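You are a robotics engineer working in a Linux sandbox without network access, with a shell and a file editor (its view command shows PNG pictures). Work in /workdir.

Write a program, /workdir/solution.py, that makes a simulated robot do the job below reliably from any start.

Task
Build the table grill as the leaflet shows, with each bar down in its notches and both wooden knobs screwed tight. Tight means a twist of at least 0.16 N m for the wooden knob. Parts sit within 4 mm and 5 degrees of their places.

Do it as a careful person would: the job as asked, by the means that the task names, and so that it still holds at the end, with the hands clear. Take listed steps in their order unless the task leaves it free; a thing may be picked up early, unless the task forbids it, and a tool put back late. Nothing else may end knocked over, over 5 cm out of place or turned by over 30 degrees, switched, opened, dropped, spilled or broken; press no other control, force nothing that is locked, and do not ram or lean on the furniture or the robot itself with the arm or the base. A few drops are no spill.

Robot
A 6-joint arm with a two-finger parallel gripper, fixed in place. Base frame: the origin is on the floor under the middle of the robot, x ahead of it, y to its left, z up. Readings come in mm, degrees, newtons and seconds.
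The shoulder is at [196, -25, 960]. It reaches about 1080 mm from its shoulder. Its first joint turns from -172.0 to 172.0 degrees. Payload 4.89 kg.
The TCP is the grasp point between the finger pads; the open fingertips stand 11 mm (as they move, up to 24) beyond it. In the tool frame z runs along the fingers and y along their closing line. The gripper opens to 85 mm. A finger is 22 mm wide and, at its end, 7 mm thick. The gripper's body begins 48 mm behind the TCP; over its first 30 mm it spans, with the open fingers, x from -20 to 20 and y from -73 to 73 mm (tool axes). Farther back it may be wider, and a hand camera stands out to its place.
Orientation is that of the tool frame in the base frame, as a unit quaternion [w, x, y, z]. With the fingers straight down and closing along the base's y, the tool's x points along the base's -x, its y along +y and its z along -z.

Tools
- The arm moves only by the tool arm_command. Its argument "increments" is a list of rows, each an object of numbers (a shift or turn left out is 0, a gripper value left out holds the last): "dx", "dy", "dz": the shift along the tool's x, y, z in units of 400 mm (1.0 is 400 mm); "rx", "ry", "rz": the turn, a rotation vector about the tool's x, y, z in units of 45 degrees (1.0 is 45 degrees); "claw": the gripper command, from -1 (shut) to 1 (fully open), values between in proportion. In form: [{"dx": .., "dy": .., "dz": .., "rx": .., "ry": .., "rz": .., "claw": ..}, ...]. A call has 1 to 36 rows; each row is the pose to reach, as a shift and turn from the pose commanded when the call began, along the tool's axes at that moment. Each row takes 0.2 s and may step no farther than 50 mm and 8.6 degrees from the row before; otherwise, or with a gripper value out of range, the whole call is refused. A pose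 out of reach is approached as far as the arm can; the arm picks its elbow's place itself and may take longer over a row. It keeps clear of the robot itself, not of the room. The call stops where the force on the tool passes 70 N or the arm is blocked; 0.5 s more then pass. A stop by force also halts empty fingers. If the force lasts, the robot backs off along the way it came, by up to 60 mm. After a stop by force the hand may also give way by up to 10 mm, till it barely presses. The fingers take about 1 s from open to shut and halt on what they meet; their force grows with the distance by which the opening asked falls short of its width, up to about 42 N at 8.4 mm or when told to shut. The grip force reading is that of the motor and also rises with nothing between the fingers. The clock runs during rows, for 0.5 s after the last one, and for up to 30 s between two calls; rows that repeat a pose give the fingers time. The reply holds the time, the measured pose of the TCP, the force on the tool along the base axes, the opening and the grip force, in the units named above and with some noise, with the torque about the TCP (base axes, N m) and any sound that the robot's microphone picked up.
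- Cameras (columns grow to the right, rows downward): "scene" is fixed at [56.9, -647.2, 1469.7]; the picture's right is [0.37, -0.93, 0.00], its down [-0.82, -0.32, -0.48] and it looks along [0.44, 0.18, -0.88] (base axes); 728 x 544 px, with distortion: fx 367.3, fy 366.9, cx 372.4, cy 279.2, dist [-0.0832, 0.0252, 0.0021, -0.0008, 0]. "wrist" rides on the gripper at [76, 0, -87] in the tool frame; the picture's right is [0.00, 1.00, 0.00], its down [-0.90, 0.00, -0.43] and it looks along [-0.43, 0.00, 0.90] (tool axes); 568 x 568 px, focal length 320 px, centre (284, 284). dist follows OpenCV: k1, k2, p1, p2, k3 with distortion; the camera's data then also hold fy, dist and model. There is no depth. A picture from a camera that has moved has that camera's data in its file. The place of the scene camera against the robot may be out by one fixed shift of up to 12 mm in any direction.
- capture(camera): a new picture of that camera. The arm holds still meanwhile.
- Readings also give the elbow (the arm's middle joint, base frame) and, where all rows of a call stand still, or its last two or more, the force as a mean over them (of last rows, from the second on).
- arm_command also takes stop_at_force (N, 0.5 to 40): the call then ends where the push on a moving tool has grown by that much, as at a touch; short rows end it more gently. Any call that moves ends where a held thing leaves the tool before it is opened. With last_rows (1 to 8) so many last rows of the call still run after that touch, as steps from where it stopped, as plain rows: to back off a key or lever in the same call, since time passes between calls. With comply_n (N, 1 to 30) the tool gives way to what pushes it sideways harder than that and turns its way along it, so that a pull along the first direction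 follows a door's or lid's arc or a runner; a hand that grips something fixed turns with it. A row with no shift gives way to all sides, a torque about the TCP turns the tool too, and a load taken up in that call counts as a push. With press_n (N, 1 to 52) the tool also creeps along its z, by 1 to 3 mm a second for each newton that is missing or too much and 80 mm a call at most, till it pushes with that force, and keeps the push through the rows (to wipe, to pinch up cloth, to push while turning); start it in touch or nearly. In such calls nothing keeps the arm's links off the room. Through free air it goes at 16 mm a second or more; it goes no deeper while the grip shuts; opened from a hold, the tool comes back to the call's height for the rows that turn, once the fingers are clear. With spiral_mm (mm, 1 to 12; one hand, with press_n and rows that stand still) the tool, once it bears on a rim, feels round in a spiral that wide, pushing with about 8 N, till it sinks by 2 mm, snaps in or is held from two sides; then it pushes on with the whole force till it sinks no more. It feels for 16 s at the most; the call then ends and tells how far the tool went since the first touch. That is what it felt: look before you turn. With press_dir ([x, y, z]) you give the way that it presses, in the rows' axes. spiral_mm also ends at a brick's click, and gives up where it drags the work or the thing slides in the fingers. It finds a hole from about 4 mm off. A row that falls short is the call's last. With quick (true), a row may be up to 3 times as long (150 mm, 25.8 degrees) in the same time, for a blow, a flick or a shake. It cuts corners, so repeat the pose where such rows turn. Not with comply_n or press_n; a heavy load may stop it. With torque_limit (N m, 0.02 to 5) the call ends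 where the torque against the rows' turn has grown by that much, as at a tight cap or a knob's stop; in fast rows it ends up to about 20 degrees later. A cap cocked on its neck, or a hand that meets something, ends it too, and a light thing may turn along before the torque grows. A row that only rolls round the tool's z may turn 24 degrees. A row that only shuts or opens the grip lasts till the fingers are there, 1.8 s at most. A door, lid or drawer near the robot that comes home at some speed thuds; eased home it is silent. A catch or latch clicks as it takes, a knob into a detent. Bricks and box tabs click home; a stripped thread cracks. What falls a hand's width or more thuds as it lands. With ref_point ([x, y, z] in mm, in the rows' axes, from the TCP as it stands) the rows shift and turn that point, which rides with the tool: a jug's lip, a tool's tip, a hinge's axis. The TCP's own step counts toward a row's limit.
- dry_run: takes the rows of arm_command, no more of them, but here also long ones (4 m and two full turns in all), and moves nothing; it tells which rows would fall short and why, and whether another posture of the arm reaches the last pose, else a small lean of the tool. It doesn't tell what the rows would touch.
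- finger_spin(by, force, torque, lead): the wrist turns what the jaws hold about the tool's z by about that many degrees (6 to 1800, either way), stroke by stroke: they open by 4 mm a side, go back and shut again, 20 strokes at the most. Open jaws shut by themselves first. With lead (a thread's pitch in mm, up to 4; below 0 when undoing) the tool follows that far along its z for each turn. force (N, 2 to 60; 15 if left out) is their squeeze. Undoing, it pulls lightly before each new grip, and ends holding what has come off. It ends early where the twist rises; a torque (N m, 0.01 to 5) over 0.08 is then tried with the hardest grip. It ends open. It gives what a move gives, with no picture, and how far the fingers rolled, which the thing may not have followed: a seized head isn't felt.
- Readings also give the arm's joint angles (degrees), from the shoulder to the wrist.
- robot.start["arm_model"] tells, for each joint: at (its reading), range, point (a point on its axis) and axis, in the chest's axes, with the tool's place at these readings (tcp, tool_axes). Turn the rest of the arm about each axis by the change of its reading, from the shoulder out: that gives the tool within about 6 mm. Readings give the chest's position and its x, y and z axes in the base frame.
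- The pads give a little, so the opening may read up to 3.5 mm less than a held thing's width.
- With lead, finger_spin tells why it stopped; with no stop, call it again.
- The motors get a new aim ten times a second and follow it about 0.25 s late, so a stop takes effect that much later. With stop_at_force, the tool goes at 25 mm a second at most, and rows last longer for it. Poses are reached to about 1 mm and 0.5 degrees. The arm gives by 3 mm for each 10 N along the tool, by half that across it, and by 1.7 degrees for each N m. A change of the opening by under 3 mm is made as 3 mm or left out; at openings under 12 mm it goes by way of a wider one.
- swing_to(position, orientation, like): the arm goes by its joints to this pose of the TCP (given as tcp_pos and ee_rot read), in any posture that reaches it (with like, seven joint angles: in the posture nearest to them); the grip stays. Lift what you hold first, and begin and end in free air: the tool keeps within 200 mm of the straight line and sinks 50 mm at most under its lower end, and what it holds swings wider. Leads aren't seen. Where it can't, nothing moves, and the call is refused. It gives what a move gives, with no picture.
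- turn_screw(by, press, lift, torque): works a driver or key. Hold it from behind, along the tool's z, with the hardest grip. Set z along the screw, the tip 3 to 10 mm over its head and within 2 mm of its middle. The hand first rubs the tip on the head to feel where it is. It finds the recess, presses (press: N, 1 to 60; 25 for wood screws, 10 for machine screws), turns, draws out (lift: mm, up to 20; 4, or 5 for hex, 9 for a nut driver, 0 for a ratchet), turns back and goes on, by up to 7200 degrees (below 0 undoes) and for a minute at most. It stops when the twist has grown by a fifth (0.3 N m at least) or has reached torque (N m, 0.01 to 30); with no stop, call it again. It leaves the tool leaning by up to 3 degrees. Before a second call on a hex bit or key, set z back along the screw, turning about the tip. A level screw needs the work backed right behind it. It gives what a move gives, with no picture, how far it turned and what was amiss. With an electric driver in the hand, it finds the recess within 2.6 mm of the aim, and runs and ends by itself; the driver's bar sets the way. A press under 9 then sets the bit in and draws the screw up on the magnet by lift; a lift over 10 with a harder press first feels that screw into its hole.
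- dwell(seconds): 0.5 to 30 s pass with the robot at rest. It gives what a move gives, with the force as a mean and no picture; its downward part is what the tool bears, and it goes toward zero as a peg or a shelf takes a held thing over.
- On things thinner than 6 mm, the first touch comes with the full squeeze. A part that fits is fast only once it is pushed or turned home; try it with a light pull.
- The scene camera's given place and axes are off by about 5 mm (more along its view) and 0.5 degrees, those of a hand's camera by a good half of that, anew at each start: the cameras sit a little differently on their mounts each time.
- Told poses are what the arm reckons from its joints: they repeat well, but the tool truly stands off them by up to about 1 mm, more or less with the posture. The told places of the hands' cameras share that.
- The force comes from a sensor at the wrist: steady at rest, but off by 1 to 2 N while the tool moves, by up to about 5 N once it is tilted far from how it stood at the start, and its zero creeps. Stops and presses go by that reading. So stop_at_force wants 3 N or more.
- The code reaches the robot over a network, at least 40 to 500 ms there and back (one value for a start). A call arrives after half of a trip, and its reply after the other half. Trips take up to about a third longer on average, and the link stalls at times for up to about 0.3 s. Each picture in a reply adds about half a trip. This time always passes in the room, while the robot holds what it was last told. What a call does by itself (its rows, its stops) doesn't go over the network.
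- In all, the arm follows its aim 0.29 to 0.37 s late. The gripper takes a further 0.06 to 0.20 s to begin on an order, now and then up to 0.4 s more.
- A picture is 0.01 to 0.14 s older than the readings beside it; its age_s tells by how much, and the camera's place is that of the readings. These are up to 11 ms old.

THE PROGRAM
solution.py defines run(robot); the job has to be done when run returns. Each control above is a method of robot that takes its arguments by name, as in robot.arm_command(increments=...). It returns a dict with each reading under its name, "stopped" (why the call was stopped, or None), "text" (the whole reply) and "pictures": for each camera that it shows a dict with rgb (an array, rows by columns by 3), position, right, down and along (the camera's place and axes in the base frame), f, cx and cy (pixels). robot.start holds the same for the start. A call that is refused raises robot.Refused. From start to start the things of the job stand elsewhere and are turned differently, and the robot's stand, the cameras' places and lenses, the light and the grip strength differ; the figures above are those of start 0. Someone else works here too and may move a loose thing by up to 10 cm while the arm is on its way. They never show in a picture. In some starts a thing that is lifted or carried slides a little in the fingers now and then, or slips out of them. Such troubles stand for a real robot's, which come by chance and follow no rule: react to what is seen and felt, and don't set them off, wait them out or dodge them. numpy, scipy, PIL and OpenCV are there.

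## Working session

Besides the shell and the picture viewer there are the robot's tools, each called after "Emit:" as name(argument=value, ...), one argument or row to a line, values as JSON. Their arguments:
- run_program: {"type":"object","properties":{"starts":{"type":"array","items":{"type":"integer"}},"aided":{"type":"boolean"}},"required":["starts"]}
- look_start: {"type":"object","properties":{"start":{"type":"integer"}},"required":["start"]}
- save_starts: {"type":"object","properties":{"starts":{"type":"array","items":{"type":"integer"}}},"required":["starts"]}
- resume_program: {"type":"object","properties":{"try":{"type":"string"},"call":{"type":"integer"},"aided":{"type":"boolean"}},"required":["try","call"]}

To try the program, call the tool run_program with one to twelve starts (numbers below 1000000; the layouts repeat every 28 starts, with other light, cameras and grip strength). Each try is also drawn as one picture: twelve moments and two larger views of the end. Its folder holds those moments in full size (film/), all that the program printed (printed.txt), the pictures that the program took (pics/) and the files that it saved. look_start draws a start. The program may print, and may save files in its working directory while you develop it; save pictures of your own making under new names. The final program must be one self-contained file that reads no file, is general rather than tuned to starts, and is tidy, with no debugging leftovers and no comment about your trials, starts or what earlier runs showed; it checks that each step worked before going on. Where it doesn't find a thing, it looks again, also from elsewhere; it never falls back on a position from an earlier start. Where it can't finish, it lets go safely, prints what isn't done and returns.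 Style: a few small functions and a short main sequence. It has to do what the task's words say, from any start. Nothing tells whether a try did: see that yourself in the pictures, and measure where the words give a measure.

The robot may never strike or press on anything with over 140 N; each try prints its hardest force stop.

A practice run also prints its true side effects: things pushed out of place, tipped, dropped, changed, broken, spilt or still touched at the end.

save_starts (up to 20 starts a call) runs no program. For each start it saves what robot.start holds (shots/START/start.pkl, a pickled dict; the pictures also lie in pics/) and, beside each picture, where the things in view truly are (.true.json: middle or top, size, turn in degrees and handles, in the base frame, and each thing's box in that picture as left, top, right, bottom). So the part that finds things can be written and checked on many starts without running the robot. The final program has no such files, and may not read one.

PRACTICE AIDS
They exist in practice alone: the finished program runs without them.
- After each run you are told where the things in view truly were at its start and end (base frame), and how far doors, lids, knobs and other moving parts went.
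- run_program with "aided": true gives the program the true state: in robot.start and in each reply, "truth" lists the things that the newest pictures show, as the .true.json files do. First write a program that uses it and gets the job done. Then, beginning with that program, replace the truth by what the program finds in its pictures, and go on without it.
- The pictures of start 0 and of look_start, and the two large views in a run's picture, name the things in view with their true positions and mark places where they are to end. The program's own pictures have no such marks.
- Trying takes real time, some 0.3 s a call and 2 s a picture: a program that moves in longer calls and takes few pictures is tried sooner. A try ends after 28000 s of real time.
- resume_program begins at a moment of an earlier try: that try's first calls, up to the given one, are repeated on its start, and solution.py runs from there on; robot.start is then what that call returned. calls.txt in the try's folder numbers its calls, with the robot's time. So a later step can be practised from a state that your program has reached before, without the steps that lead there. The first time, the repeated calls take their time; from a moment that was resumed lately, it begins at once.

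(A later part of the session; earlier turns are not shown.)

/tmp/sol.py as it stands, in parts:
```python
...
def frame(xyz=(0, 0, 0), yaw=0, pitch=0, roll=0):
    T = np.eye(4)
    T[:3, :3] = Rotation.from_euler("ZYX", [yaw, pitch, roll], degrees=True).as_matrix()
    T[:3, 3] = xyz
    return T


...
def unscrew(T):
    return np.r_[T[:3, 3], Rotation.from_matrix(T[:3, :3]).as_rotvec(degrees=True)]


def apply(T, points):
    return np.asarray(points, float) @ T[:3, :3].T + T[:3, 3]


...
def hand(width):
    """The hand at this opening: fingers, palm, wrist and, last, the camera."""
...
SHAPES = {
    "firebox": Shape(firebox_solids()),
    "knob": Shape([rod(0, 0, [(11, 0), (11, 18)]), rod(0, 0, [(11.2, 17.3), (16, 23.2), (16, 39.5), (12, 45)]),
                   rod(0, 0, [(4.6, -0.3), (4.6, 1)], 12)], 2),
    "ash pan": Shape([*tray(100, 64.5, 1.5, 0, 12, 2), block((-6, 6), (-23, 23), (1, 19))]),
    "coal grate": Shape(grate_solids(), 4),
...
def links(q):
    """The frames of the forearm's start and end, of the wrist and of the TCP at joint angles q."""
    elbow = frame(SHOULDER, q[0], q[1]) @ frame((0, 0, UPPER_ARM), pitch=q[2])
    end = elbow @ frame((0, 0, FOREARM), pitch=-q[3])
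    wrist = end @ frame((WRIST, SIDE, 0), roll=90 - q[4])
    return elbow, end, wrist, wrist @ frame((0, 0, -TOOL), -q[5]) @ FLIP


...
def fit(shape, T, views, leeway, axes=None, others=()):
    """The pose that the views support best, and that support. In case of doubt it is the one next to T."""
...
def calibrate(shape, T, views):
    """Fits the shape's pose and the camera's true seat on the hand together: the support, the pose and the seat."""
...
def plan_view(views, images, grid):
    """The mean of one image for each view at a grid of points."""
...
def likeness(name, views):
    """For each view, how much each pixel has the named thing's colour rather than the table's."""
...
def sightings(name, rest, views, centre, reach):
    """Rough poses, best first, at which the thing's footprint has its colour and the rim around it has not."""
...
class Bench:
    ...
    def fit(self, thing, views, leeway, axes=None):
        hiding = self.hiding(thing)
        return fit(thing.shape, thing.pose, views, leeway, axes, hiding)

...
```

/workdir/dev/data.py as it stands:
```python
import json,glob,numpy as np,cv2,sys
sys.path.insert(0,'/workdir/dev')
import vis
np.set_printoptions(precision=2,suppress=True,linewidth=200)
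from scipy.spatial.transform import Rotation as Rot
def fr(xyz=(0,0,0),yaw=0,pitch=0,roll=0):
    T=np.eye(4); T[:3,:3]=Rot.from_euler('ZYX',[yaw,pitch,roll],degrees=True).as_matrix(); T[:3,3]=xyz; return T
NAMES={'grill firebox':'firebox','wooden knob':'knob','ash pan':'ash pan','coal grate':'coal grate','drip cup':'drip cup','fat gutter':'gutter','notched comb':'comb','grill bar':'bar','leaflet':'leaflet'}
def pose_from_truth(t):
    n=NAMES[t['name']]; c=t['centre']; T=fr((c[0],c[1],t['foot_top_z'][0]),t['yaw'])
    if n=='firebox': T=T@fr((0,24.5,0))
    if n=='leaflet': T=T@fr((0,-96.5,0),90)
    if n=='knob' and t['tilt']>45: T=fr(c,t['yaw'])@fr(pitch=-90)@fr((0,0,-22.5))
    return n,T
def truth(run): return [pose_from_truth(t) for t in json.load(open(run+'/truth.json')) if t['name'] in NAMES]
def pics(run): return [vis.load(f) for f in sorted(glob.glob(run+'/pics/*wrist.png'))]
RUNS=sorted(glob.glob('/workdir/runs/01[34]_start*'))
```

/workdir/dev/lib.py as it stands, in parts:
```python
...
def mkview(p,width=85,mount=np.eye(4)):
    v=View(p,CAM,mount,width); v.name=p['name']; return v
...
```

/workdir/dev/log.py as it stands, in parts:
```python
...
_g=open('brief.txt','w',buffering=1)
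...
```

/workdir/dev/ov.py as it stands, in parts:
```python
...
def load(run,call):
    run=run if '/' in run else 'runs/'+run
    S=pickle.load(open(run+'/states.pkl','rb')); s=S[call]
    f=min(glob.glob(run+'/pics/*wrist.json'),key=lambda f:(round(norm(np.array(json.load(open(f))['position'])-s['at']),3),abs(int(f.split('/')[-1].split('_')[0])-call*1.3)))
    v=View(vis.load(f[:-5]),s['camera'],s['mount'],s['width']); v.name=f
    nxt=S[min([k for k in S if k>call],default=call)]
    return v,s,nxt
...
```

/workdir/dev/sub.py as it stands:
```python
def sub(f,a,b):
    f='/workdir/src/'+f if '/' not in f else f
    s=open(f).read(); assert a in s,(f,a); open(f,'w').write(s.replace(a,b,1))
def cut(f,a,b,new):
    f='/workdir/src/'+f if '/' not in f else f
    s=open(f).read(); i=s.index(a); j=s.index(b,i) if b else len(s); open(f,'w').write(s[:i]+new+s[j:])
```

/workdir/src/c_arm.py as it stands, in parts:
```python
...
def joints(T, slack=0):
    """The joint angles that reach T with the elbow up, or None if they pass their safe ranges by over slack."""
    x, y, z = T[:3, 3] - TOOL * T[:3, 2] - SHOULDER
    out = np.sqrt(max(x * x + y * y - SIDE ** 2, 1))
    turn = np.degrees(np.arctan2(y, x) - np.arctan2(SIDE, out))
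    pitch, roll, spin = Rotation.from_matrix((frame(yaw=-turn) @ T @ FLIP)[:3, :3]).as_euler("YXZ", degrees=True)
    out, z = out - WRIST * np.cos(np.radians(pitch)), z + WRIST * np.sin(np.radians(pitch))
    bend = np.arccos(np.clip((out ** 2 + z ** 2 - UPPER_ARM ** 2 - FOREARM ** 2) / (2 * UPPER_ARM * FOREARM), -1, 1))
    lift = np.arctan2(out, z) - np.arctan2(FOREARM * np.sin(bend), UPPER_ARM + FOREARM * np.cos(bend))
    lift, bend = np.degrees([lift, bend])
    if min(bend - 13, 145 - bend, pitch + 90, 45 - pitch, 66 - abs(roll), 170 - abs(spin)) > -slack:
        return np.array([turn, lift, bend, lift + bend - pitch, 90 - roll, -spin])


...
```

```bash
cd /workdir && export OMP_NUM_THREADS=1 OPENBLAS_NUM_THREADS=1; cat >> /tmp/q.py <<'EOF'
print('self2')
def selfgap(q):
    elbow,end,wrist,T=links(q)
    H=hand(32); P=H.points[H.points[:,0]<45]; pts=apply(inv(end)@T,P); D=norm(pts,axis=1)
    return D.min(),P[D.argmin()],pts[D.argmin()], norm(apply(inv(end)@T,(76,0,-87)))
G=[selfgap(a[:6]) for a in A if abs(a[4]-90)>35]
for i in np.argsort([g[0] for g in G])[:14]: print(R[i][:2],np.array(R[i][2:]),round(G[i][0]),G[i][1],G[i][2],round(G[i][3]))
for q5 in (150,153,156): print(q5,[round(selfgap([0,60,50,100,q5,q6])[0]) for q6 in range(-180,181,15)])
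EOF
python3 /tmp/q.py | sed -n '/self2/,$p'
```

```text
self2
('046_start64', 57) [ 31.  68.  53. 155. 156.  54. -34.] 51 [ 15. -69. -95.] [ 36. -12. -34.] 133
('046_start64', 51) [ 30.  68.  51. 153. 156.  53. -35.] 51 [ 15. -69. -95.] [ 36. -12. -34.] 132
('041_start45', 55) [ 23.  69.  52. 165. 152.  43. -44.] 56 [ 15. -69. -95.] [ 42. -15. -34.] 128
('042_start52', 55) [ 26.  70.  50. 164. 152.  42. -45.] 56 [ 15. -69. -95.] [ 43. -15. -33.] 127
('042_start52', 51) [ 26.  70.  50. 164. 152.  42. -45.] 56 [ 15. -69. -95.] [ 43. -15. -33.] 127
('041_start45', 51) [ 23.  68.  53. 164. 152.  43. -43.] 57 [ 15. -69. -95.] [ 42. -14. -35.] 129
('042_start51', 52) [ 26.  68.  53. 168. 150.  39. -47.] 59 [ 15. -69. -95.] [ 45. -15. -35.] 128
('045_start56', 58) [-10.  66.  58. 171. 150.  39. -47.] 60 [ 15. -69. -95.] [ 45. -15. -36.] 129
('045_start87', 64) [ 26.  65.  63. 175. 149.  38. -48.] 61 [ 15. -69. -95.] [ 46. -15. -37.] 129
('045_start87', 58) [ 26.  64.  62. 174. 149.  38. -48.] 61 [ 15. -69. -95.] [ 46. -15. -37.] 129
('041_start48', 58) [ 23.  51.  93. 191. 149.  38. -48.] 61 [ 15. -69. -95.] [ 46. -15. -37.] 129
('045_start56', 64) [-10.  66.  60. 175. 149.  36. -49.] 62 [ 15. -69. -95.] [ 47. -16. -36.] 127
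('042_start51', 57) [ 26.  67.  54. 164. 148.  43. -43.] 62 [ 15. -69. -95.] [ 42. -12. -43.] 136
('045_start89', 40) [ 31.  57.  65. 143. 148.  65. -22.] 62 [-15. -69. -95.] [ 44. -13. -42.] 161
150 [65, 73, 63, 59, 60, 60, 68, 80, 80, 81, 80, 81, 80, 73, 63, 59, 60, 60, 68, 70, 60, 57, 58, 57, 65]
153 [60, 71, 60, 54, 56, 55, 62, 74, 76, 78, 76, 78, 76, 71, 60, 54, 56, 55, 62, 70, 58, 53, 55, 53, 60]
156 [55, 67, 58, 50, 51, 50, 56, 68, 73, 75, 73, 75, 73, 70, 58, 50, 51, 50, 56, 68, 57, 50, 52, 50, 55]
```

```bash
cd /workdir && cat dev/sim.py | head -70; ls shots | tr '\n' ' '
```

```text
# geometry-only run through the whole job for each layout
from p1 import *
def job(s):
    th,B=layout(s); t0=time.time(); b=Bench.__new__(Bench); b.things=[]; b.held=None; b.level=750
    for n,T in th: b.add(n,T)
    b.box=next(t for t in b.things if t.name=='firebox')
    b.ground=np.vstack([apply(T,SHAPES[n].points)[:,:2] for n,T in th if n not in('firebox','leaflet','rack','stand')])
    out=f'{s}:'; L=lambda T:'%.0f'%np.degrees(np.arccos(-T[2,2]*.99999))
    if not in_reach(outward(b.box.pose,1)):
        g=nearer_place(b); out+=' NODRAG' if g is None else ' drag%.0f'%norm((g-b.box.pose)[:2,3]); b.box.pose=b.box.pose if g is None else g
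    for name,seat in STEPS:
        if len(sys.argv)>2 and name.split()[-1] not in sys.argv[2].split(',') :
            th=sorted(b.loose(name),key=lambda t:norm((t.pose-b.box.pose)[:2,3]))
            if th: th[0].seat=seat
            continue
        for _ in range(3):
            way=None
            for t in in_order(b,name):
                obs=b.obstacles(t); goals=ways_to_seat(name,b.box.pose,seat,obs,750)
                starts=fresh_picks(b,t,obs); direct=best_way(starts,goals)
                way=direct or detour(b,t,goals)
                if way: break
                out+=f' [{name} goals {len(goals)}]'
            if not way: out+=f' FAIL {name}'; break
            g,a,z=way
            if direct:
                if g.cost>=40 or max(int(L(a)),int(L(z)))>25: out+=f' {name.split()[-1][:3]}{L(a)}>{L(z)}'+(f'C{g.cost:.0f}' if g.cost>=40 else '')
                t.seat=seat; break
            out+=f' ({name.split()[-1][:3]} {L(a)}>{L(z)} w{g.width})'; t.pose=z@inv(g.pose)
        if name=='knob' and not ways('knob',[b.box.pose@raised(seat,8)],b.obstacles(t),750,GRASPS['knob'][:2]): out+=' NOSPIN'
    return out+f' t={time.time()-t0:.0f}'
if __name__=='__main__':
    from multiprocessing import Pool
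    for r in Pool(2).imap(job,eval(sys.argv[1])): print(r,flush=True)
0 1 10 11 12 13 14 15 16 17 18 19 2 20 21 22 23 24 25 26 27 3 4 5 6 7 8 9 
```

```bash
cd /workdir && export OMP_NUM_THREADS=1 OPENBLAS_NUM_THREADS=1; head -8 dev/p1.py; cd dev && python3 sim.py "range(28)" knob > /tmp/a.txt; cd .. && python3 - <<'EOF'
import sys; sys.path.insert(0,'dev')
from sub import *
sub('c_arm.py','66 - abs(roll), 170','66 - roll, 62.5 + roll, 170')
EOF
sh dev/mk.sh; cd dev && python3 sim.py "range(28)" knob > /tmp/b.txt; diff <(sed 's/ t=.*//' /tmp/a.txt) <(sed 's/ t=.*//' /tmp/b.txt)
```

```text
from lib import *
def layout(s):
    t=json.load(open(f'/workdir/shots/{s}/pics/000_scene.true.json'))['things']
    th=[pose_from_truth(x) for x in t if x['name'] in NAMES and x['name']!='leaflet']
    B=[T for n,T in th if n=='firebox'][0]
    for n,m,z in(('rack','bar',30),('stand','comb',6)):
        P=[T for k,T in th if k==m]; T=P[0].copy(); T[:3,3]=np.mean([p[:3,3] for p in P],0)-(0,0,z); th.append((n,T))
    return th,B
9c9
< 8: drag0 kno20>70 kno38>52
---
> 8: drag0 kno30>60 kno38>52
```

```bash
cd /workdir && rm -rf src_v47 && cp -r src src_v47 && cat src/*.py > solution.py && cd /tmp && python3 -c "
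import sys; sys.path.insert(0,'/workdir'); import solution" && cd /workdir && wc -l solution.py && grep -n "open(\|print(\|truth\|pickle" solution.py; grep -n '^ *#' solution.py
```

```text
1520 solution.py
1505:        print("Setback:", trouble)
1520:    print("Not built in: " + ", ".join(left) if left else "The grill is built.")
18:# ---------------------------------------------------------------- poses
59:# ---------------------------------------------------------------- models
232:# ---------------------------------------------------------------- arm
342:# ---------------------------------------------------------------- vision
590:# ---------------------------------------------------------------- grasps
661:    # A comb that lies flat is taken by its edges and laid over a rim, where the wide open jaws can scoop it up.
666:    # Between two bars there is room for the fingertips only. One that has rolled over is taken by a flank and a rim.
777:# ---------------------------------------------------------------- finding things
1086:# ---------------------------------------------------------------- handling
1491:# ---------------------------------------------------------------- the job
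```

Emit:
run_program(
  starts=[1000,1001,1002,1003,1004,1005,1006,1007,1008,1009],
)

```text
start 1000: the program ran to its end; ended at 1177 s after 384 calls; force stops 0; side effects: none; picture: runs/047_start1000/film.png
truly, at the start (base frame, mm): grill firebox middle [741.0, 56.0, 793.0], turned -87.0 degrees; ash pan middle [587.0, 360.0, 759.0], turned 81.0 degrees; coal grate middle [809.0, 381.0, 760.0], turned -61.0 degrees; notched comb middle [537.0, -7.0, 781.0], turned -79.0 degrees; notched comb middle [574.0, 0.0, 781.0], turned -79.0 degrees; grill bar middle [791.0, -176.0, 791.0], turned -83.0 degrees; grill bar middle [796.0, -213.0, 791.0], turned -83.0 degrees; grill bar middle [800.0, -251.0, 791.0], turned -83.0 degrees; grill bar middle [805.0, -289.0, 791.0], turned -83.0 degrees; grill bar middle [810.0, -326.0, 791.0], turned -83.0 degrees; grill bar middle [815.0, -364.0, 791.0], turned -83.0 degrees; drip cup middle [614.0, -188.0, 765.0], turned -165.0 degrees; fat gutter middle [630.0, -344.0, 759.0], turned -70.0 degrees; wooden knob middle [699.0, -503.0, 766.0], turned 90.0 degrees; wooden knob middle [553.0, -174.0, 766.0], turned 109.0 degrees; comb stand middle [556.0, -3.0, 758.0], turned -79.0 degrees
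truly, at the end (base frame, mm): grill firebox middle [740.0, 58.0, 793.0], turned -88.0 degrees; ash pan middle [764.0, 59.0, 791.0], turned 93.0 degrees; coal grate middle [765.0, 60.0, 813.0], turned -89.0 degrees; notched comb middle [814.0, 62.0, 839.0], turned -88.0 degrees; notched comb middle [715.0, 57.0, 835.0], turned -88.0 degrees; grill bar middle [761.0, 154.0, 853.0], turned -88.0 degrees; grill bar middle [763.0, 116.0, 853.0], turned -88.0 degrees; grill bar middle [764.0, 78.0, 853.0], turned -88.0 degrees; grill bar middle [766.0, 40.0, 853.0], turned -88.0 degrees; grill bar middle [767.0, 2.0, 853.0], turned -88.0 degrees; grill bar middle [769.0, -35.0, 853.0], turned -88.0 degrees; drip cup middle [667.0, 56.0, 793.0], turned -115.0 degrees; fat gutter middle [667.0, 55.0, 827.0], turned -88.0 degrees; wooden knob middle [771.0, -98.0, 839.0], turned -169.0 degrees; wooden knob middle [759.0, 217.0, 839.0], turned 146.0 degrees; comb stand middle [555.0, -3.0, 758.0], turned -79.0 degrees
The grill is built.

start 1001: the program ran to its end; ended at 1279 s after 409 calls; force stops 0; side effects: none; picture: runs/047_start1001/film.png
truly, at the start (base frame, mm): grill firebox middle [728.0, 243.0, 793.0], turned -91.0 degrees; ash pan middle [620.0, 626.0, 759.0], turned 72.0 degrees; coal grate middle [883.0, 573.0, 760.0], turned -58.0 degrees; notched comb middle [543.0, 308.0, 781.0], turned -95.0 degrees; notched comb middle [581.0, 304.0, 781.0], turned -95.0 degrees; grill bar middle [833.0, -65.0, 791.0], turned -111.0 degrees; grill bar middle [819.0, -101.0, 791.0], turned -111.0 degrees; grill bar middle [806.0, -136.0, 791.0], turned -111.0 degrees; grill bar middle [792.0, -172.0, 791.0], turned -111.0 degrees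; grill bar middle [778.0, -207.0, 791.0], turned -111.0 degrees; grill bar middle [765.0, -243.0, 791.0], turned -111.0 degrees; drip cup middle [860.0, 33.0, 765.0], turned -88.0 degrees; fat gutter middle [535.0, -127.0, 759.0], turned -92.0 degrees; wooden knob middle [597.0, -111.0, 766.0], turned -23.0 degrees; wooden knob middle [629.0, -202.0, 766.0], turned -51.0 degrees; bar rack middle [799.0, -154.0, 775.0], turned -111.0 degrees
truly, at the end (base frame, mm): grill firebox middle [727.0, 243.0, 793.0], turned -92.0 degrees; ash pan middle [752.0, 243.0, 791.0], turned 88.0 degrees; coal grate middle [752.0, 243.0, 813.0], turned -92.0 degrees; notched comb middle [801.0, 242.0, 839.0], turned -92.0 degrees; notched comb middle [702.0, 244.0, 834.0], turned -92.0 degrees; grill bar middle [753.0, 338.0, 853.0], turned -91.0 degrees; grill bar middle [753.0, 300.0, 853.0], turned -91.0 degrees; grill bar middle [752.0, 262.0, 853.0], turned -91.0 degrees; grill bar middle [751.0, 224.0, 853.0], turned -91.0 degrees; grill bar middle [750.0, 186.0, 853.0], turned -91.0 degrees; grill bar middle [748.0, 148.0, 853.0], turned -91.0 degrees; drip cup middle [655.0, 245.0, 793.0], turned -86.0 degrees; fat gutter middle [654.0, 245.0, 827.0], turned 88.0 degrees; wooden knob middle [756.0, 401.0, 839.0], turned -55.0 degrees; wooden knob middle [748.0, 85.0, 839.0], turned -69.0 degrees; comb stand middle [561.0, 306.0, 758.0], turned -95.0 degrees
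Setback: the hand was stopped, or lost its load, as it rose
Setback: the hand was stopped, or lost its load, as it rose
The grill is built.

start 1002: the program ran to its end; ended at 1390 s after 451 calls; force stops 0; side effects: none; picture: runs/047_start1002/film.png
truly, at the start (base frame, mm): grill firebox middle [854.0, 248.0, 793.0], turned -99.0 degrees; ash pan middle [649.0, 634.0, 759.0], turned 98.0 degrees; coal grate middle [910.0, 633.0, 760.0], turned 165.0 degrees; notched comb middle [604.0, 239.0, 781.0], turned -102.0 degrees; notched comb middle [641.0, 231.0, 781.0], turned -102.0 degrees; grill bar middle [806.0, 8.0, 791.0], turned -85.0 degrees; grill bar middle [809.0, -29.0, 791.0], turned -85.0 degrees; grill bar middle [813.0, -67.0, 791.0], turned -85.0 degrees; grill bar middle [816.0, -105.0, 791.0], turned -85.0 degrees; grill bar middle [819.0, -143.0, 791.0], turned -85.0 degrees; grill bar middle [822.0, -181.0, 791.0], turned -85.0 degrees; drip cup middle [659.0, 29.0, 765.0], turned -18.0 degrees; fat gutter middle [591.0, -94.0, 759.0], turned -92.0 degrees; wooden knob middle [645.0, -49.0, 772.0], turned -88.0 degrees; wooden knob middle [873.0, -308.0, 766.0], turned 8.0 degrees
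truly, at the end (base frame, mm): grill firebox middle [853.0, 240.0, 793.0], turned -79.0 degrees; ash pan middle [876.0, 246.0, 791.0], turned 101.0 degrees; coal grate middle [876.0, 245.0, 813.0], turned -79.0 degrees; notched comb middle [926.0, 254.0, 840.0], turned 101.0 degrees; notched comb middle [827.0, 236.0, 834.0], turned 101.0 degrees; grill bar middle [859.0, 338.0, 853.0], turned -80.0 degrees; grill bar middle [865.0, 301.0, 853.0], turned -80.0 degrees; grill bar middle [872.0, 263.0, 853.0], turned -80.0 degrees; grill bar middle [880.0, 226.0, 853.0], turned -80.0 degrees; grill bar middle [887.0, 189.0, 853.0], turned -80.0 degrees; grill bar middle [893.0, 151.0, 853.0], turned -80.0 degrees; drip cup middle [781.0, 226.0, 793.0], turned -1.0 degrees; fat gutter middle [781.0, 227.0, 827.0], turned -79.0 degrees; wooden knob middle [906.0, 90.0, 839.0], turned -76.0 degrees; wooden knob middle [847.0, 400.0, 839.0], turned -62.0 degrees; comb stand middle [622.0, 235.0, 758.0], turned -102.0 degrees
Setback: the hand was stopped, or lost its load, on its way
Setback: the drip cup has moved
The grill is built.

start 1003: the program ran to its end; ended at 1283 s after 427 calls; force stops 0; side effects: none; picture: runs/047_start1003/film.png
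truly, at the start (base frame, mm): grill firebox middle [891.0, 160.0, 793.0], turned -86.0 degrees; ash pan middle [710.0, 498.0, 759.0], turned -88.0 degrees; coal grate middle [926.0, 523.0, 760.0], turned -21.0 degrees; notched comb middle [646.0, 178.0, 781.0], turned -84.0 degrees; notched comb middle [684.0, 183.0, 781.0], turned -84.0 degrees; grill bar middle [878.0, -105.0, 791.0], turned -89.0 degrees; grill bar middle [878.0, -143.0, 791.0], turned -89.0 degrees; grill bar middle [878.0, -181.0, 791.0], turned -89.0 degrees; grill bar middle [879.0, -219.0, 791.0], turned -89.0 degrees; grill bar middle [879.0, -257.0, 791.0], turned -89.0 degrees; grill bar middle [879.0, -295.0, 791.0], turned -89.0 degrees; drip cup middle [687.0, -290.0, 765.0], turned 167.0 degrees; fat gutter middle [749.0, -294.0, 759.0], turned -89.0 degrees; wooden knob middle [662.0, -130.0, 766.0], turned 119.0 degrees; wooden knob middle [716.0, -53.0, 766.0], turned -176.0 degrees; comb stand middle [665.0, 181.0, 758.0], turned -84.0 degrees
truly, at the end (base frame, mm): grill firebox middle [883.0, 153.0, 793.0], turned -81.0 degrees; ash pan middle [906.0, 157.0, 791.0], turned 100.0 degrees; coal grate middle [906.0, 157.0, 813.0], turned -80.0 degrees; notched comb middle [956.0, 165.0, 839.0], turned -81.0 degrees; notched comb middle [857.0, 150.0, 834.0], turned -81.0 degrees; grill bar middle [891.0, 251.0, 853.0], turned -81.0 degrees; grill bar middle [897.0, 214.0, 853.0], turned -81.0 degrees; grill bar middle [904.0, 176.0, 853.0], turned -81.0 degrees; grill bar middle [910.0, 139.0, 853.0], turned -81.0 degrees; grill bar middle [916.0, 101.0, 853.0], turned -81.0 degrees; grill bar middle [922.0, 64.0, 853.0], turned -81.0 degrees; drip cup middle [812.0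, 141.0, 793.0], turned -147.0 degrees; fat gutter middle [812.0, 141.0, 827.0], turned 99.0 degrees; wooden knob middle [933.0, 2.0, 839.0], turned 161.0 degrees; wooden knob middle [881.0, 313.0, 839.0], turned 148.0 degrees; comb stand middle [664.0, 181.0, 758.0], turned -83.0 degrees
Setback: the hand was stopped, or lost its load, as it rose
Setback: the ash pan has moved
The grill is built.

start 1004: the program ran to its end; ended at 1313 s after 431 calls; force stops 0; side effects: none; picture: runs/047_start1004/film.png
truly, at the start (base frame, mm): grill firebox middle [895.0, 153.0, 793.0], turned -93.0 degrees; ash pan middle [753.0, 531.0, 759.0], turned -115.0 degrees; coal grate middle [988.0, 511.0, 760.0], turned -110.0 degrees; notched comb middle [712.0, 252.0, 781.0], turned -95.0 degrees; notched comb middle [750.0, 248.0, 781.0], turned -95.0 degrees; grill bar middle [900.0, -92.0, 791.0], turned -80.0 degrees; grill bar middle [907.0, -130.0, 791.0], turned -80.0 degrees; grill bar middle [913.0, -167.0, 791.0], turned -80.0 degrees; grill bar middle [920.0, -204.0, 791.0], turned -80.0 degrees; grill bar middle [927.0, -242.0, 791.0], turned -80.0 degrees; grill bar middle [934.0, -279.0, 791.0], turned -80.0 degrees; drip cup middle [762.0, -77.0, 765.0], turned -98.0 degrees; fat gutter middle [693.0, -106.0, 759.0], turned -88.0 degrees; wooden knob middle [754.0, -268.0, 766.0], turned 25.0 degrees; wooden knob middle [738.0, -331.0, 766.0], turned 84.0 degrees
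truly, at the end (base frame, mm): grill firebox middle [882.0, 142.0, 793.0], turned -85.0 degrees; ash pan middle [904.0, 143.0, 791.0], turned -85.0 degrees; coal grate middle [905.0, 144.0, 813.0], turned 95.0 degrees; notched comb middle [956.0, 149.0, 839.0], turned 95.0 degrees; notched comb middle [857.0, 139.0, 834.0], turned 95.0 degrees; grill bar middle [898.0, 239.0, 853.0], turned -84.0 degrees; grill bar middle [901.0, 201.0, 853.0], turned -84.0 degrees; grill bar middle [904.0, 163.0, 853.0], turned -84.0 degrees; grill bar middle [908.0, 125.0, 853.0], turned -84.0 degrees; grill bar middle [911.0, 87.0, 853.0], turned -84.0 degrees; grill bar middle [916.0, 50.0, 853.0], turned 96.0 degrees; drip cup middle [810.0, 135.0, 793.0], turned -79.0 degrees; fat gutter middle [809.0, 135.0, 827.0], turned -85.0 degrees; wooden knob middle [892.0, 301.0, 839.0], turned -82.0 degrees; wooden knob middle [921.0, -13.0, 839.0], turned 170.0 degrees; comb stand middle [733.0, 250.0, 758.0], turned -96.0 degrees
The grill is built.

start 1005: the program ran to its end; ended at 1291 s after 421 calls; force stops 0; side effects: none; picture: runs/047_start1005/film.png
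truly, at the start (base frame, mm): grill firebox middle [762.0, 212.0, 793.0], turned -87.0 degrees; ash pan middle [627.0, 527.0, 759.0], turned 111.0 degrees; coal grate middle [822.0, 542.0, 760.0], turned -94.0 degrees; notched comb middle [539.0, 245.0, 781.0], turned -80.0 degrees; notched comb middle [577.0, 251.0, 781.0], turned -80.0 degrees; grill bar middle [854.0, -61.0, 791.0], turned -96.0 degrees; grill bar middle [850.0, -99.0, 791.0], turned -96.0 degrees; grill bar middle [846.0, -137.0, 791.0], turned -96.0 degrees; grill bar middle [843.0, -175.0, 791.0], turned -96.0 degrees; grill bar middle [839.0, -212.0, 791.0], turned -96.0 degrees; grill bar middle [835.0, -250.0, 791.0], turned -96.0 degrees; drip cup middle [611.0, 35.0, 765.0], turned 175.0 degrees; fat gutter middle [598.0, -124.0, 759.0], turned -108.0 degrees; wooden knob middle [662.0, -292.0, 766.0], turned 21.0 degrees; wooden knob middle [551.0, 45.0, 766.0], turned 66.0 degrees
truly, at the end (base frame, mm): grill firebox middle [761.0, 213.0, 793.0], turned -87.0 degrees; ash pan middle [787.0, 213.0, 791.0], turned 93.0 degrees; coal grate middle [785.0, 214.0, 813.0], turned -87.0 degrees; notched comb middle [836.0, 216.0, 839.0], turned -87.0 degrees; notched comb middle [736.0, 211.0, 834.0], turned -87.0 degrees; grill bar middle [780.0, 308.0, 853.0], turned -87.0 degrees; grill bar middle [782.0, 271.0, 853.0], turned -87.0 degrees; grill bar middle [784.0, 233.0, 853.0], turned -87.0 degrees; grill bar middle [787.0, 195.0, 853.0], turned -87.0 degrees; grill bar middle [788.0, 157.0, 853.0], turned -87.0 degrees; grill bar middle [791.0, 119.0, 853.0], turned -87.0 degrees; drip cup middle [689.0, 209.0, 793.0], turned -168.0 degrees; fat gutter middle [689.0, 209.0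, 827.0], turned -87.0 degrees; wooden knob middle [794.0, 56.0, 839.0], turned 65.0 degrees; wooden knob middle [777.0, 372.0, 839.0], turned -71.0 degrees; comb stand middle [560.0, 248.0, 758.0], turned -80.0 degrees
Setback: the hand was stopped, or lost its load, as it rose
The grill is built.

start 1006: the program ran to its end; ended at 103 s after 45 calls; force stops 0; side effects: none; picture: runs/047_start1006/film.png
truly, at the start (base frame, mm): grill firebox middle [912.0, 175.0, 793.0], turned 91.0 degrees; ash pan middle [676.0, 412.0, 759.0], turned 76.0 degrees; coal grate middle [913.0, 549.0, 760.0], turned 145.0 degrees; notched comb middle [653.0, 115.0, 781.0], turned -74.0 degrees; notched comb middle [689.0, 125.0, 781.0], turned -74.0 degrees; grill bar middle [839.0, -100.0, 791.0], turned -79.0 degrees; grill bar middle [847.0, -138.0, 791.0], turned -79.0 degrees; grill bar middle [854.0, -175.0, 791.0], turned -79.0 degrees; grill bar middle [861.0, -212.0, 791.0], turned -79.0 degrees; grill bar middle [868.0, -250.0, 791.0], turned -79.0 degrees; grill bar middle [875.0, -287.0, 791.0], turned -79.0 degrees; drip cup middle [696.0, -140.0, 765.0], turned 106.0 degrees; fat gutter middle [615.0, -208.0, 759.0], turned -90.0 degrees; wooden knob middle [769.0, 18.0, 766.0], turned -81.0 degrees; wooden knob middle [691.0, -261.0, 766.0], turned 21.0 degrees; comb stand middle [671.0, 120.0, 758.0], turned -74.0 degrees
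truly, at the end (base frame, mm): grill firebox middle [912.0, 175.0, 793.0], turned 91.0 degrees; ash pan middle [676.0, 412.0, 759.0], turned 76.0 degrees; coal grate middle [913.0, 549.0, 760.0], turned 145.0 degrees; notched comb middle [653.0, 115.0, 781.0], turned -74.0 degrees; notched comb middle [689.0, 125.0, 781.0], turned -74.0 degrees; grill bar middle [839.0, -100.0, 791.0], turned -79.0 degrees; grill bar middle [847.0, -138.0, 791.0], turned -79.0 degrees; grill bar middle [854.0, -175.0, 791.0], turned -79.0 degrees; grill bar middle [861.0, -212.0, 791.0], turned -79.0 degrees; grill bar middle [868.0, -250.0, 791.0], turned -79.0 degrees; grill bar middle [875.0, -287.0, 791.0], turned -79.0 degrees; drip cup middle [696.0, -140.0, 765.0], turned 106.0 degrees; fat gutter middle [615.0, -208.0, 759.0], turned -90.0 degrees; wooden knob middle [769.0, 18.0, 766.0], turned -81.0 degrees; wooden knob middle [691.0, -261.0, 766.0], turned 21.0 degrees; comb stand middle [671.0, 120.0, 758.0], turned -74.0 degrees
Setback: the firebox wasn't found
Setback: the firebox wasn't found
Not built in: knob, knob, ash pan, coal grate, drip cup, gutter, comb, comb, bar, bar, bar, bar, bar, bar

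start 1007: the program ran to its end; ended at 1320 s after 401 calls; force stops 0; side effects: none; picture: runs/047_start1007/film.png
truly, at the start (base frame, mm): grill firebox middle [805.0, 154.0, 793.0], turned -105.0 degrees; ash pan middle [644.0, 502.0, 759.0], turned -111.0 degrees; coal grate middle [872.0, 532.0, 760.0], turned -90.0 degrees; notched comb middle [593.0, 92.0, 781.0], turned -95.0 degrees; notched comb middle [631.0, 89.0, 781.0], turned -95.0 degrees; grill bar middle [803.0, -113.0, 791.0], turned -87.0 degrees; grill bar middle [805.0, -151.0, 791.0], turned -87.0 degrees; grill bar middle [807.0, -189.0, 791.0], turned -87.0 degrees; grill bar middle [809.0, -227.0, 791.0], turned -87.0 degrees; grill bar middle [811.0, -264.0, 791.0], turned -87.0 degrees; grill bar middle [813.0, -302.0, 791.0], turned -87.0 degrees; drip cup middle [667.0, -333.0, 765.0], turned 38.0 degrees; fat gutter middle [585.0, -216.0, 759.0], turned -87.0 degrees; wooden knob middle [820.0, -372.0, 766.0], turned -168.0 degrees; wooden knob middle [667.0, -215.0, 766.0], turned 74.0 degrees
truly, at the end (base frame, mm): grill firebox middle [804.0, 154.0, 793.0], turned -105.0 degrees; ash pan middle [828.0, 148.0, 791.0], turned -105.0 degrees; coal grate middle [828.0, 147.0, 813.0], turned -105.0 degrees; notched comb middle [875.0, 134.0, 839.0], turned -105.0 degrees; notched comb middle [779.0, 161.0, 834.0], turned -105.0 degrees; grill bar middle [851.0, 239.0, 853.0], turned -105.0 degrees; grill bar middle [842.0, 203.0, 853.0], turned -105.0 degrees; grill bar middle [832.0, 166.0, 853.0], turned -105.0 degrees; grill bar middle [822.0, 129.0, 853.0], turned -105.0 degrees; grill bar middle [812.0, 93.0, 853.0], turned -105.0 degrees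; grill bar middle [802.0, 56.0, 853.0], turned -105.0 degrees; drip cup middle [733.0, 171.0, 793.0], turned 45.0 degrees; fat gutter middle [733.0, 172.0, 827.0], turned 75.0 degrees; wooden knob middle [787.0, -5.0, 839.0], turned 79.0 degrees; wooden knob middle [867.0, 300.0, 839.0], turned -161.0 degrees; comb stand middle [612.0, 90.0, 758.0], turned -95.0 degrees
The grill is built.

start 1008: the program ran to its end; ended at 1405 s after 422 calls; force stops 0; side effects: none; picture: runs/047_start1008/film.png
truly, at the start (base frame, mm): grill firebox middle [802.0, -349.0, 793.0], turned -122.0 degrees; ash pan middle [959.0, -25.0, 759.0], turned -107.0 degrees; coal grate middle [1116.0, -149.0, 760.0], turned 52.0 degrees; notched comb middle [638.0, -214.0, 781.0], turned -142.0 degrees; notched comb middle [662.0, -244.0, 781.0], turned -142.0 degrees; grill bar middle [654.0, -610.0, 791.0], turned -135.0 degrees; grill bar middle [628.0, -637.0, 791.0], turned -135.0 degrees; grill bar middle [601.0, -664.0, 791.0], turned -135.0 degrees; grill bar middle [574.0, -691.0, 791.0], turned -135.0 degrees; grill bar middle [547.0, -718.0, 791.0], turned -135.0 degrees; grill bar middle [520.0, -745.0, 791.0], turned -135.0 degrees; drip cup middle [506.0, -424.0, 765.0], turned -46.0 degrees; fat gutter middle [399.0, -425.0, 759.0], turned -139.0 degrees; wooden knob middle [501.0, -311.0, 766.0], turned 128.0 degrees; wooden knob middle [417.0, -604.0, 766.0], turned -41.0 degrees
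truly, at the end (base frame, mm): grill firebox middle [801.0, -349.0, 793.0], turned -122.0 degrees; ash pan middle [821.0, -362.0, 791.0], turned -122.0 degrees; coal grate middle [821.0, -362.0, 813.0], turned 58.0 degrees; notched comb middle [864.0, -388.0, 839.0], turned 58.0 degrees; notched comb middle [780.0, -335.0, 834.0], turned 58.0 degrees; grill bar middle [872.0, -281.0, 853.0], turned -122.0 degrees; grill bar middle [851.0, -313.0, 853.0], turned -122.0 degrees; grill bar middle [832.0, -345.0, 853.0], turned -122.0 degrees; grill bar middle [811.0, -377.0, 853.0], turned -122.0 degrees; grill bar middle [791.0, -409.0, 853.0], turned -122.0 degrees; grill bar middle [771.0, -442.0, 853.0], turned -122.0 degrees; drip cup middle [739.0, -311.0, 793.0], turned -15.0 degrees; fat gutter middle [739.0, -309.0, 827.0], turned -122.0 degrees; wooden knob middle [906.0, -228.0, 839.0], turned 123.0 degrees; wooden knob middle [738.0, -495.0, 839.0], turned -134.0 degrees; comb stand middle [650.0, -229.0, 758.0], turned -142.0 degrees
The grill is built.

start 1009: the program ran to its end; ended at 1506 s after 393 calls; force stops 0; side effects: none; picture: runs/047_start1009/film.png
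truly, at the start (base frame, mm): grill firebox middle [877.0, 42.0, 793.0], turned 84.0 degrees; ash pan middle [736.0, 490.0, 759.0], turned 63.0 degrees; coal grate middle [1000.0, 471.0, 760.0], turned -143.0 degrees; notched comb middle [652.0, 114.0, 781.0], turned -88.0 degrees; notched comb middle [690.0, 115.0, 781.0], turned -88.0 degrees; grill bar middle [880.0, -195.0, 791.0], turned -93.0 degrees; grill bar middle [878.0, -233.0, 791.0], turned -93.0 degrees; grill bar middle [876.0, -271.0, 791.0], turned -93.0 degrees; grill bar middle [874.0, -309.0, 791.0], turned -93.0 degrees; grill bar middle [872.0, -347.0, 791.0], turned -93.0 degrees; grill bar middle [870.0, -385.0, 791.0], turned -93.0 degrees; drip cup middle [741.0, -229.0, 765.0], turned -104.0 degrees; fat gutter middle [659.0, -217.0, 759.0], turned 88.0 degrees; wooden knob middle [796.0, -458.0, 766.0], turned -7.0 degrees; wooden knob middle [713.0, -394.0, 766.0], turned -172.0 degrees
truly, at the end (base frame, mm): grill firebox middle [873.0, 45.0, 793.0], turned 85.0 degrees; ash pan middle [849.0, 47.0, 791.0], turned 85.0 degrees; coal grate middle [848.0, 47.0, 813.0], turned -95.0 degrees; notched comb middle [797.0, 52.0, 846.0], turned -94.0 degrees; notched comb middle [898.0, 42.0, 834.0], turned -95.0 degrees; grill bar middle [880.0, -195.0, 791.0], turned -93.0 degrees; grill bar middle [878.0, -233.0, 791.0], turned -93.0 degrees; grill bar middle [876.0, -271.0, 791.0], turned -93.0 degrees; grill bar middle [874.0, -309.0, 791.0], turned -93.0 degrees; grill bar middle [872.0, -347.0, 791.0], turned -93.0 degrees; grill bar middle [870.0, -385.0, 791.0], turned -93.0 degrees; fat gutter middle [944.0, 39.0, 827.0], turned 85.0 degrees; wooden knob middle [863.0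, 205.0, 839.0], turned -76.0 degrees; wooden knob middle [834.0, -110.0, 839.0], turned -136.0 degrees; bar rack middle [875.0, -290.0, 775.0], turned -93.0 degrees; leaflet middle [1134.0, 102.0, 883.0], turned -97.0 degrees
Setback: the firebox has moved
Setback: the comb isn't in its seat
Setback: no comb could be found and grasped
Setback: no comb could be found and grasped
Setback: no comb could be found and grasped
Setback: no comb could be found and grasped
Setback: no comb could be found and grasped
Setback: no comb could be found and grasped
Not built in: comb, bar, bar, bar, bar, bar, bar
```

```bash
cd /workdir && ls runs/047_start1006/pics | grep png | tr '\n' ' '; python3 - <<'EOF'
import glob,cv2,numpy as np
fs=sorted(glob.glob('/workdir/runs/047_start1006/pics/*_wrist.png'))[1:9]
ims=[cv2.resize(cv2.imread(f),(380,380)) for f in fs]
while len(ims)<8: ims.append(ims[0]*0)
cv2.imwrite('/workdir/dev/t.png',np.vstack([np.hstack(ims[:4]),np.hstack(ims[4:])]))
EOF
```

```text
000_scene.png 000_wrist.png 002_wrist.png 005_wrist.png 007_wrist.png 010_wrist.png 012_wrist.png 015_wrist.png 017_wrist.png 020_wrist.png 022_wrist.png 025_wrist.png 027_wrist.png 030_wrist.png 032_wrist.png 035_wrist.png 037_wrist.png 040_wrist.png 043_wrist.png 045_wrist.png 048_wrist.png 050_wrist.png 053_wrist.png 055_wrist.png 
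```

View /workdir/dev/t.png

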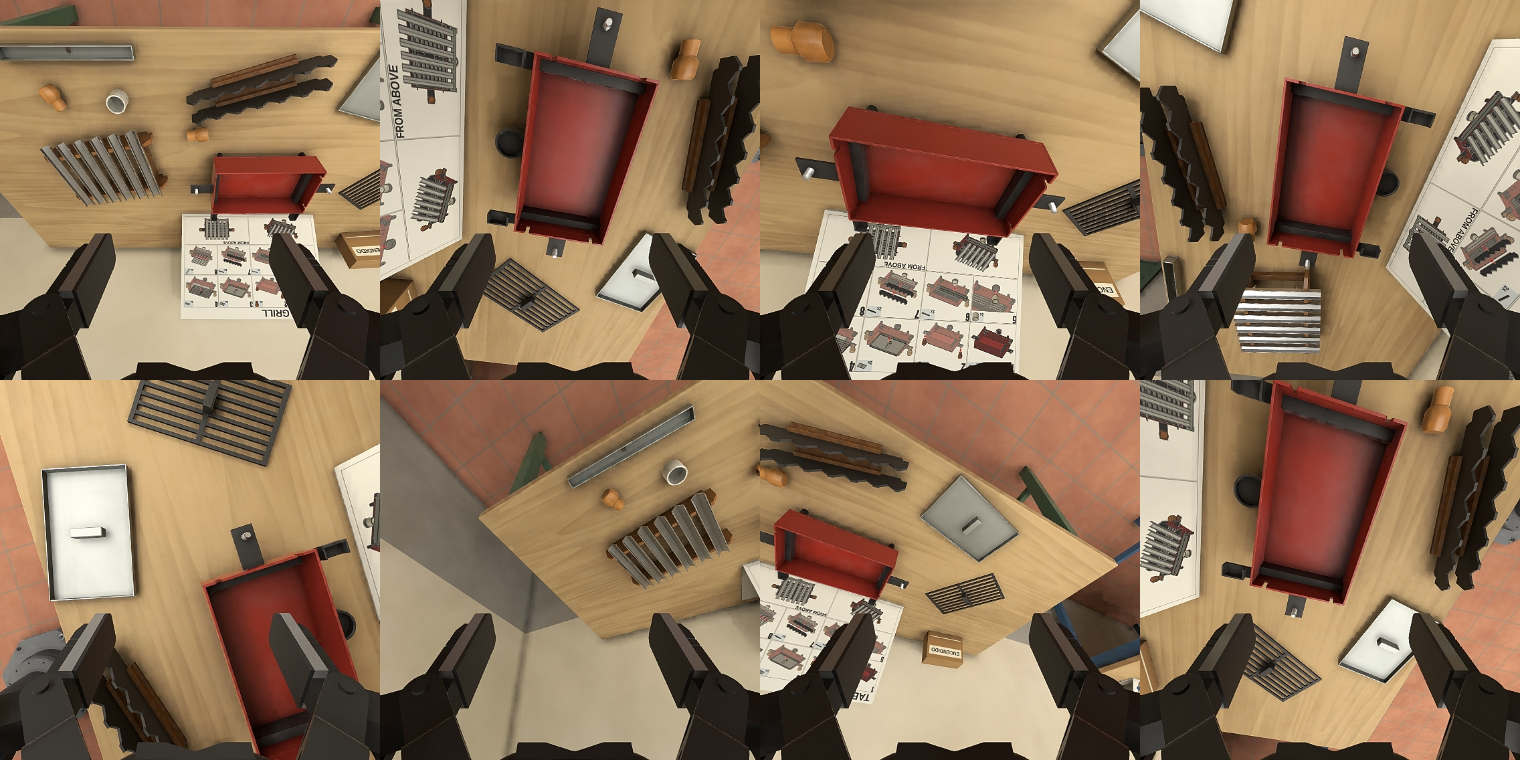

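```bash
cd /workdir && export OMP_NUM_THREADS=1 OPENBLAS_NUM_THREADS=1; cat dev/lib.py | head -60; cat runs/047_start1006/pics/002_wrist.json; cat runs/047_start1006/pics/000_wrist.json
```

```text
import sys,time; sys.path.insert(0,'/workdir/dev')
from data import *
import glob as _g
exec('\n'.join(open(f).read() for f in sorted(_g.glob('/workdir/src/[a-y]_*.py'))))
CAM=np.array([[0,-.903,-.43,76],[1,0,0,0],[0,-.43,.903,-87.5],[0,0,0,1]])
def mkview(p,width=85,mount=np.eye(4)):
    v=View(p,CAM,mount,width); v.name=p['name']; return v
def overlay(view,items,scale=2,crop=True,pad=15):
    im=cv2.resize((255*(view.rgb[:,:,::-1]/255.)**.7).astype(np.uint8),None,fx=scale,fy=scale,interpolation=cv2.INTER_CUBIC); U=[]
    for k,(sh,T) in enumerate(items):
        pr=view.outline(sh,T,[])
        if not pr.shape[1]: continue
        u=view.pixels(apply(T,pr[0])); U.append(u)
        for p in (u+.5)*scale-.5: cv2.circle(im,(int(p[0]*16),int(p[1]*16)),14,[(0,255,0),(255,80,0),(255,0,255),(0,255,255)][k%4],-1,cv2.LINE_AA,4)
    if not crop or not U: return im
    U=np.vstack(U); a=np.maximum((U.min(0)-pad)*scale,0).astype(int); b=((U.max(0)+pad)*scale).astype(int)
    return im[a[1]:b[1],a[0]:b[0]]
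{"position": [517.5, 0.5, 1186.3], "right": [-0.0038, 1.0, 0.0012], "down": [0.7014, 0.0019, 0.7127], "along": [0.7127, 0.0037, -0.7014], "f": 320.2, "cx": 284.0, "cy": 284.0, "age_s": 0.033}{"position": [481.8, -42.9, 1151.5], "right": [0.0018, 1.0, 0.0006], "down": [0.9027, -0.0019, 0.4303], "along": [0.4303, -0.0002, -0.9027], "f": 320.2, "cx": 284.0, "cy": 284.0, "age_s": 0.03}
```

```bash
cd /workdir && export OMP_NUM_THREADS=1 OPENBLAS_NUM_THREADS=1; cat dev/data.py | head -30; cat > dev/ff.py <<'EOF'
from lib import *
np.set_printoptions(precision=1,suppress=True,linewidth=200)
def pics(run):
    out=[]
    for f in sorted(_g.glob(f'/workdir/runs/{run}/pics/*_wrist.json'))[:8]:
        p=json.load(open(f)); p['rgb']=cv2.imread(f[:-4]+'png')[:,:,::-1].copy(); p['name']=f; out.append(p)
    return out
if __name__=='__main__':
    P=pics(sys.argv[1]); views=[mkview(p) for p in P[1:6]]
    shape,rest=SHAPES['firebox'],frame((0,0,750))
    ahead=frame((60,0,750))
    T,c=sightings('firebox',rest,views[:1],apply(ahead,(800,0,0)),600)[0]; print(unscrew(T),c)
    T,c=sightings('firebox',rest,views,T[:3,3],300)[0]; print(unscrew(T),c)
    rough=[fit(shape,T@frame(yaw=yaw),views,(25,25,0,0,0,8)) for yaw in (0,180)]
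    for R,e in rough: print('rough',unscrew(R),round(e,2))
    for R,e in rough:
        e,T,m=calibrate(shape,R,views); print('cal',round(e,2),unscrew(T),unscrew(m))
EOF
cd dev; python3 ff.py 047_start1006
```

```text
import json,glob,numpy as np,cv2,sys
sys.path.insert(0,'/workdir/dev')
import vis
np.set_printoptions(precision=2,suppress=True,linewidth=200)
from scipy.spatial.transform import Rotation as Rot
def fr(xyz=(0,0,0),yaw=0,pitch=0,roll=0):
    T=np.eye(4); T[:3,:3]=Rot.from_euler('ZYX',[yaw,pitch,roll],degrees=True).as_matrix(); T[:3,3]=xyz; return T
NAMES={'grill firebox':'firebox','wooden knob':'knob','ash pan':'ash pan','coal grate':'coal grate','drip cup':'drip cup','fat gutter':'gutter','notched comb':'comb','grill bar':'bar','leaflet':'leaflet'}
def pose_from_truth(t):
    n=NAMES[t['name']]; c=t['centre']; T=fr((c[0],c[1],t['foot_top_z'][0]),t['yaw'])
    if n=='firebox': T=T@fr((0,24.5,0))
    if n=='leaflet': T=T@fr((0,-96.5,0),90)
    if n=='knob' and t['tilt']>45: T=fr(c,t['yaw'])@fr(pitch=-90)@fr((0,0,-22.5))
    return n,T
def truth(run): return [pose_from_truth(t) for t in json.load(open(run+'/truth.json')) if t['name'] in NAMES]
def pics(run): return [vis.load(f) for f in sorted(glob.glob(run+'/pics/*wrist.png'))]
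RUNS=sorted(glob.glob('/workdir/runs/01[34]_start*'))Traceback (most recent call last):
  File "/workdir/dev/ff.py", line 9, in <module>
    P=pics(sys.argv[1]); views=[mkview(p) for p in P[1:6]]
  File "/workdir/dev/ff.py", line 5, in pics
    for f in sorted(_g.glob(f'/workdir/runs/{run}/pics/*_wrist.json'))[:8]:
                    ^^
NameError: name '_g' is not defined
```

```bash
cd /workdir/dev && export OMP_NUM_THREADS=1 OPENBLAS_NUM_THREADS=1; sed -i 's/_g.glob/glob.glob/' ff.py; python3 ff.py 047_start1006; echo; python3 ff.py 047_start1009
```

```text
[911. 192. 750.   0.   0.  92.] 0.5748453
[893. 186. 750.   0.   0. 116.] 0.4881392
rough [894.  166.7 750.    0.   -0.  104.9] 0.12
rough [911.1 177.6 750.    0.    0.  -74.3] 0.09
cal 0.14 [894.4 165.9 744.3  -0.   -0.  102.4] [ 3.1 -2.8  3.9 -0.1 -0.6 -0.4]
cal 0.09 [910.9 177.3 750.9  -0.   -0.  -74.8] [-3.9 -3.  -1.1 -0.6  0.6 -0.4]

[872.  60. 750.   0.   0.  84.] 0.57762533
[860.  45. 750.   0.   0.  80.] 0.51854753
rough [852.3  46.4 750.   -0.    0.   82.8] 0.39
rough [851.8  45.3 750.   -0.   -0.  -97.2] 0.31
cal 0.75 [851.3  46.  749.7  -0.   -0.   84.3] [-4.2 -0.8  4.5 -0.   0.  -0. ]
cal 0.58 [851.3  46.  749.5  -0.   -0.  -95.7] [-4.1 -1.   4.7 -0.   0.   0. ]
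```

```bash
cd /workdir/dev && export OMP_NUM_THREADS=1 OPENBLAS_NUM_THREADS=1; cat > /tmp/l.py <<'EOF'
import sys; sys.path.insert(0,'/workdir/dev')
from ff import *
P=pics('047_start1006'); views=[mkview(p) for p in P[1:6]]
L=likeness('firebox',views)
x,y=np.meshgrid(900+np.arange(-300,300,3),180+np.arange(-300,300,3))
plan=plan_view(views,L,np.dstack([x,y,np.full(x.shape,820)]))
ims=[cv2.resize((l*255).astype(np.uint8),(380,380)) for l in (*L,plan)]
cv2.imwrite('t.png',np.vstack([np.hstack(ims[:3]),np.hstack(ims[3:])]))
EOF
python3 /tmp/l.py
```

```text
(no output)
```

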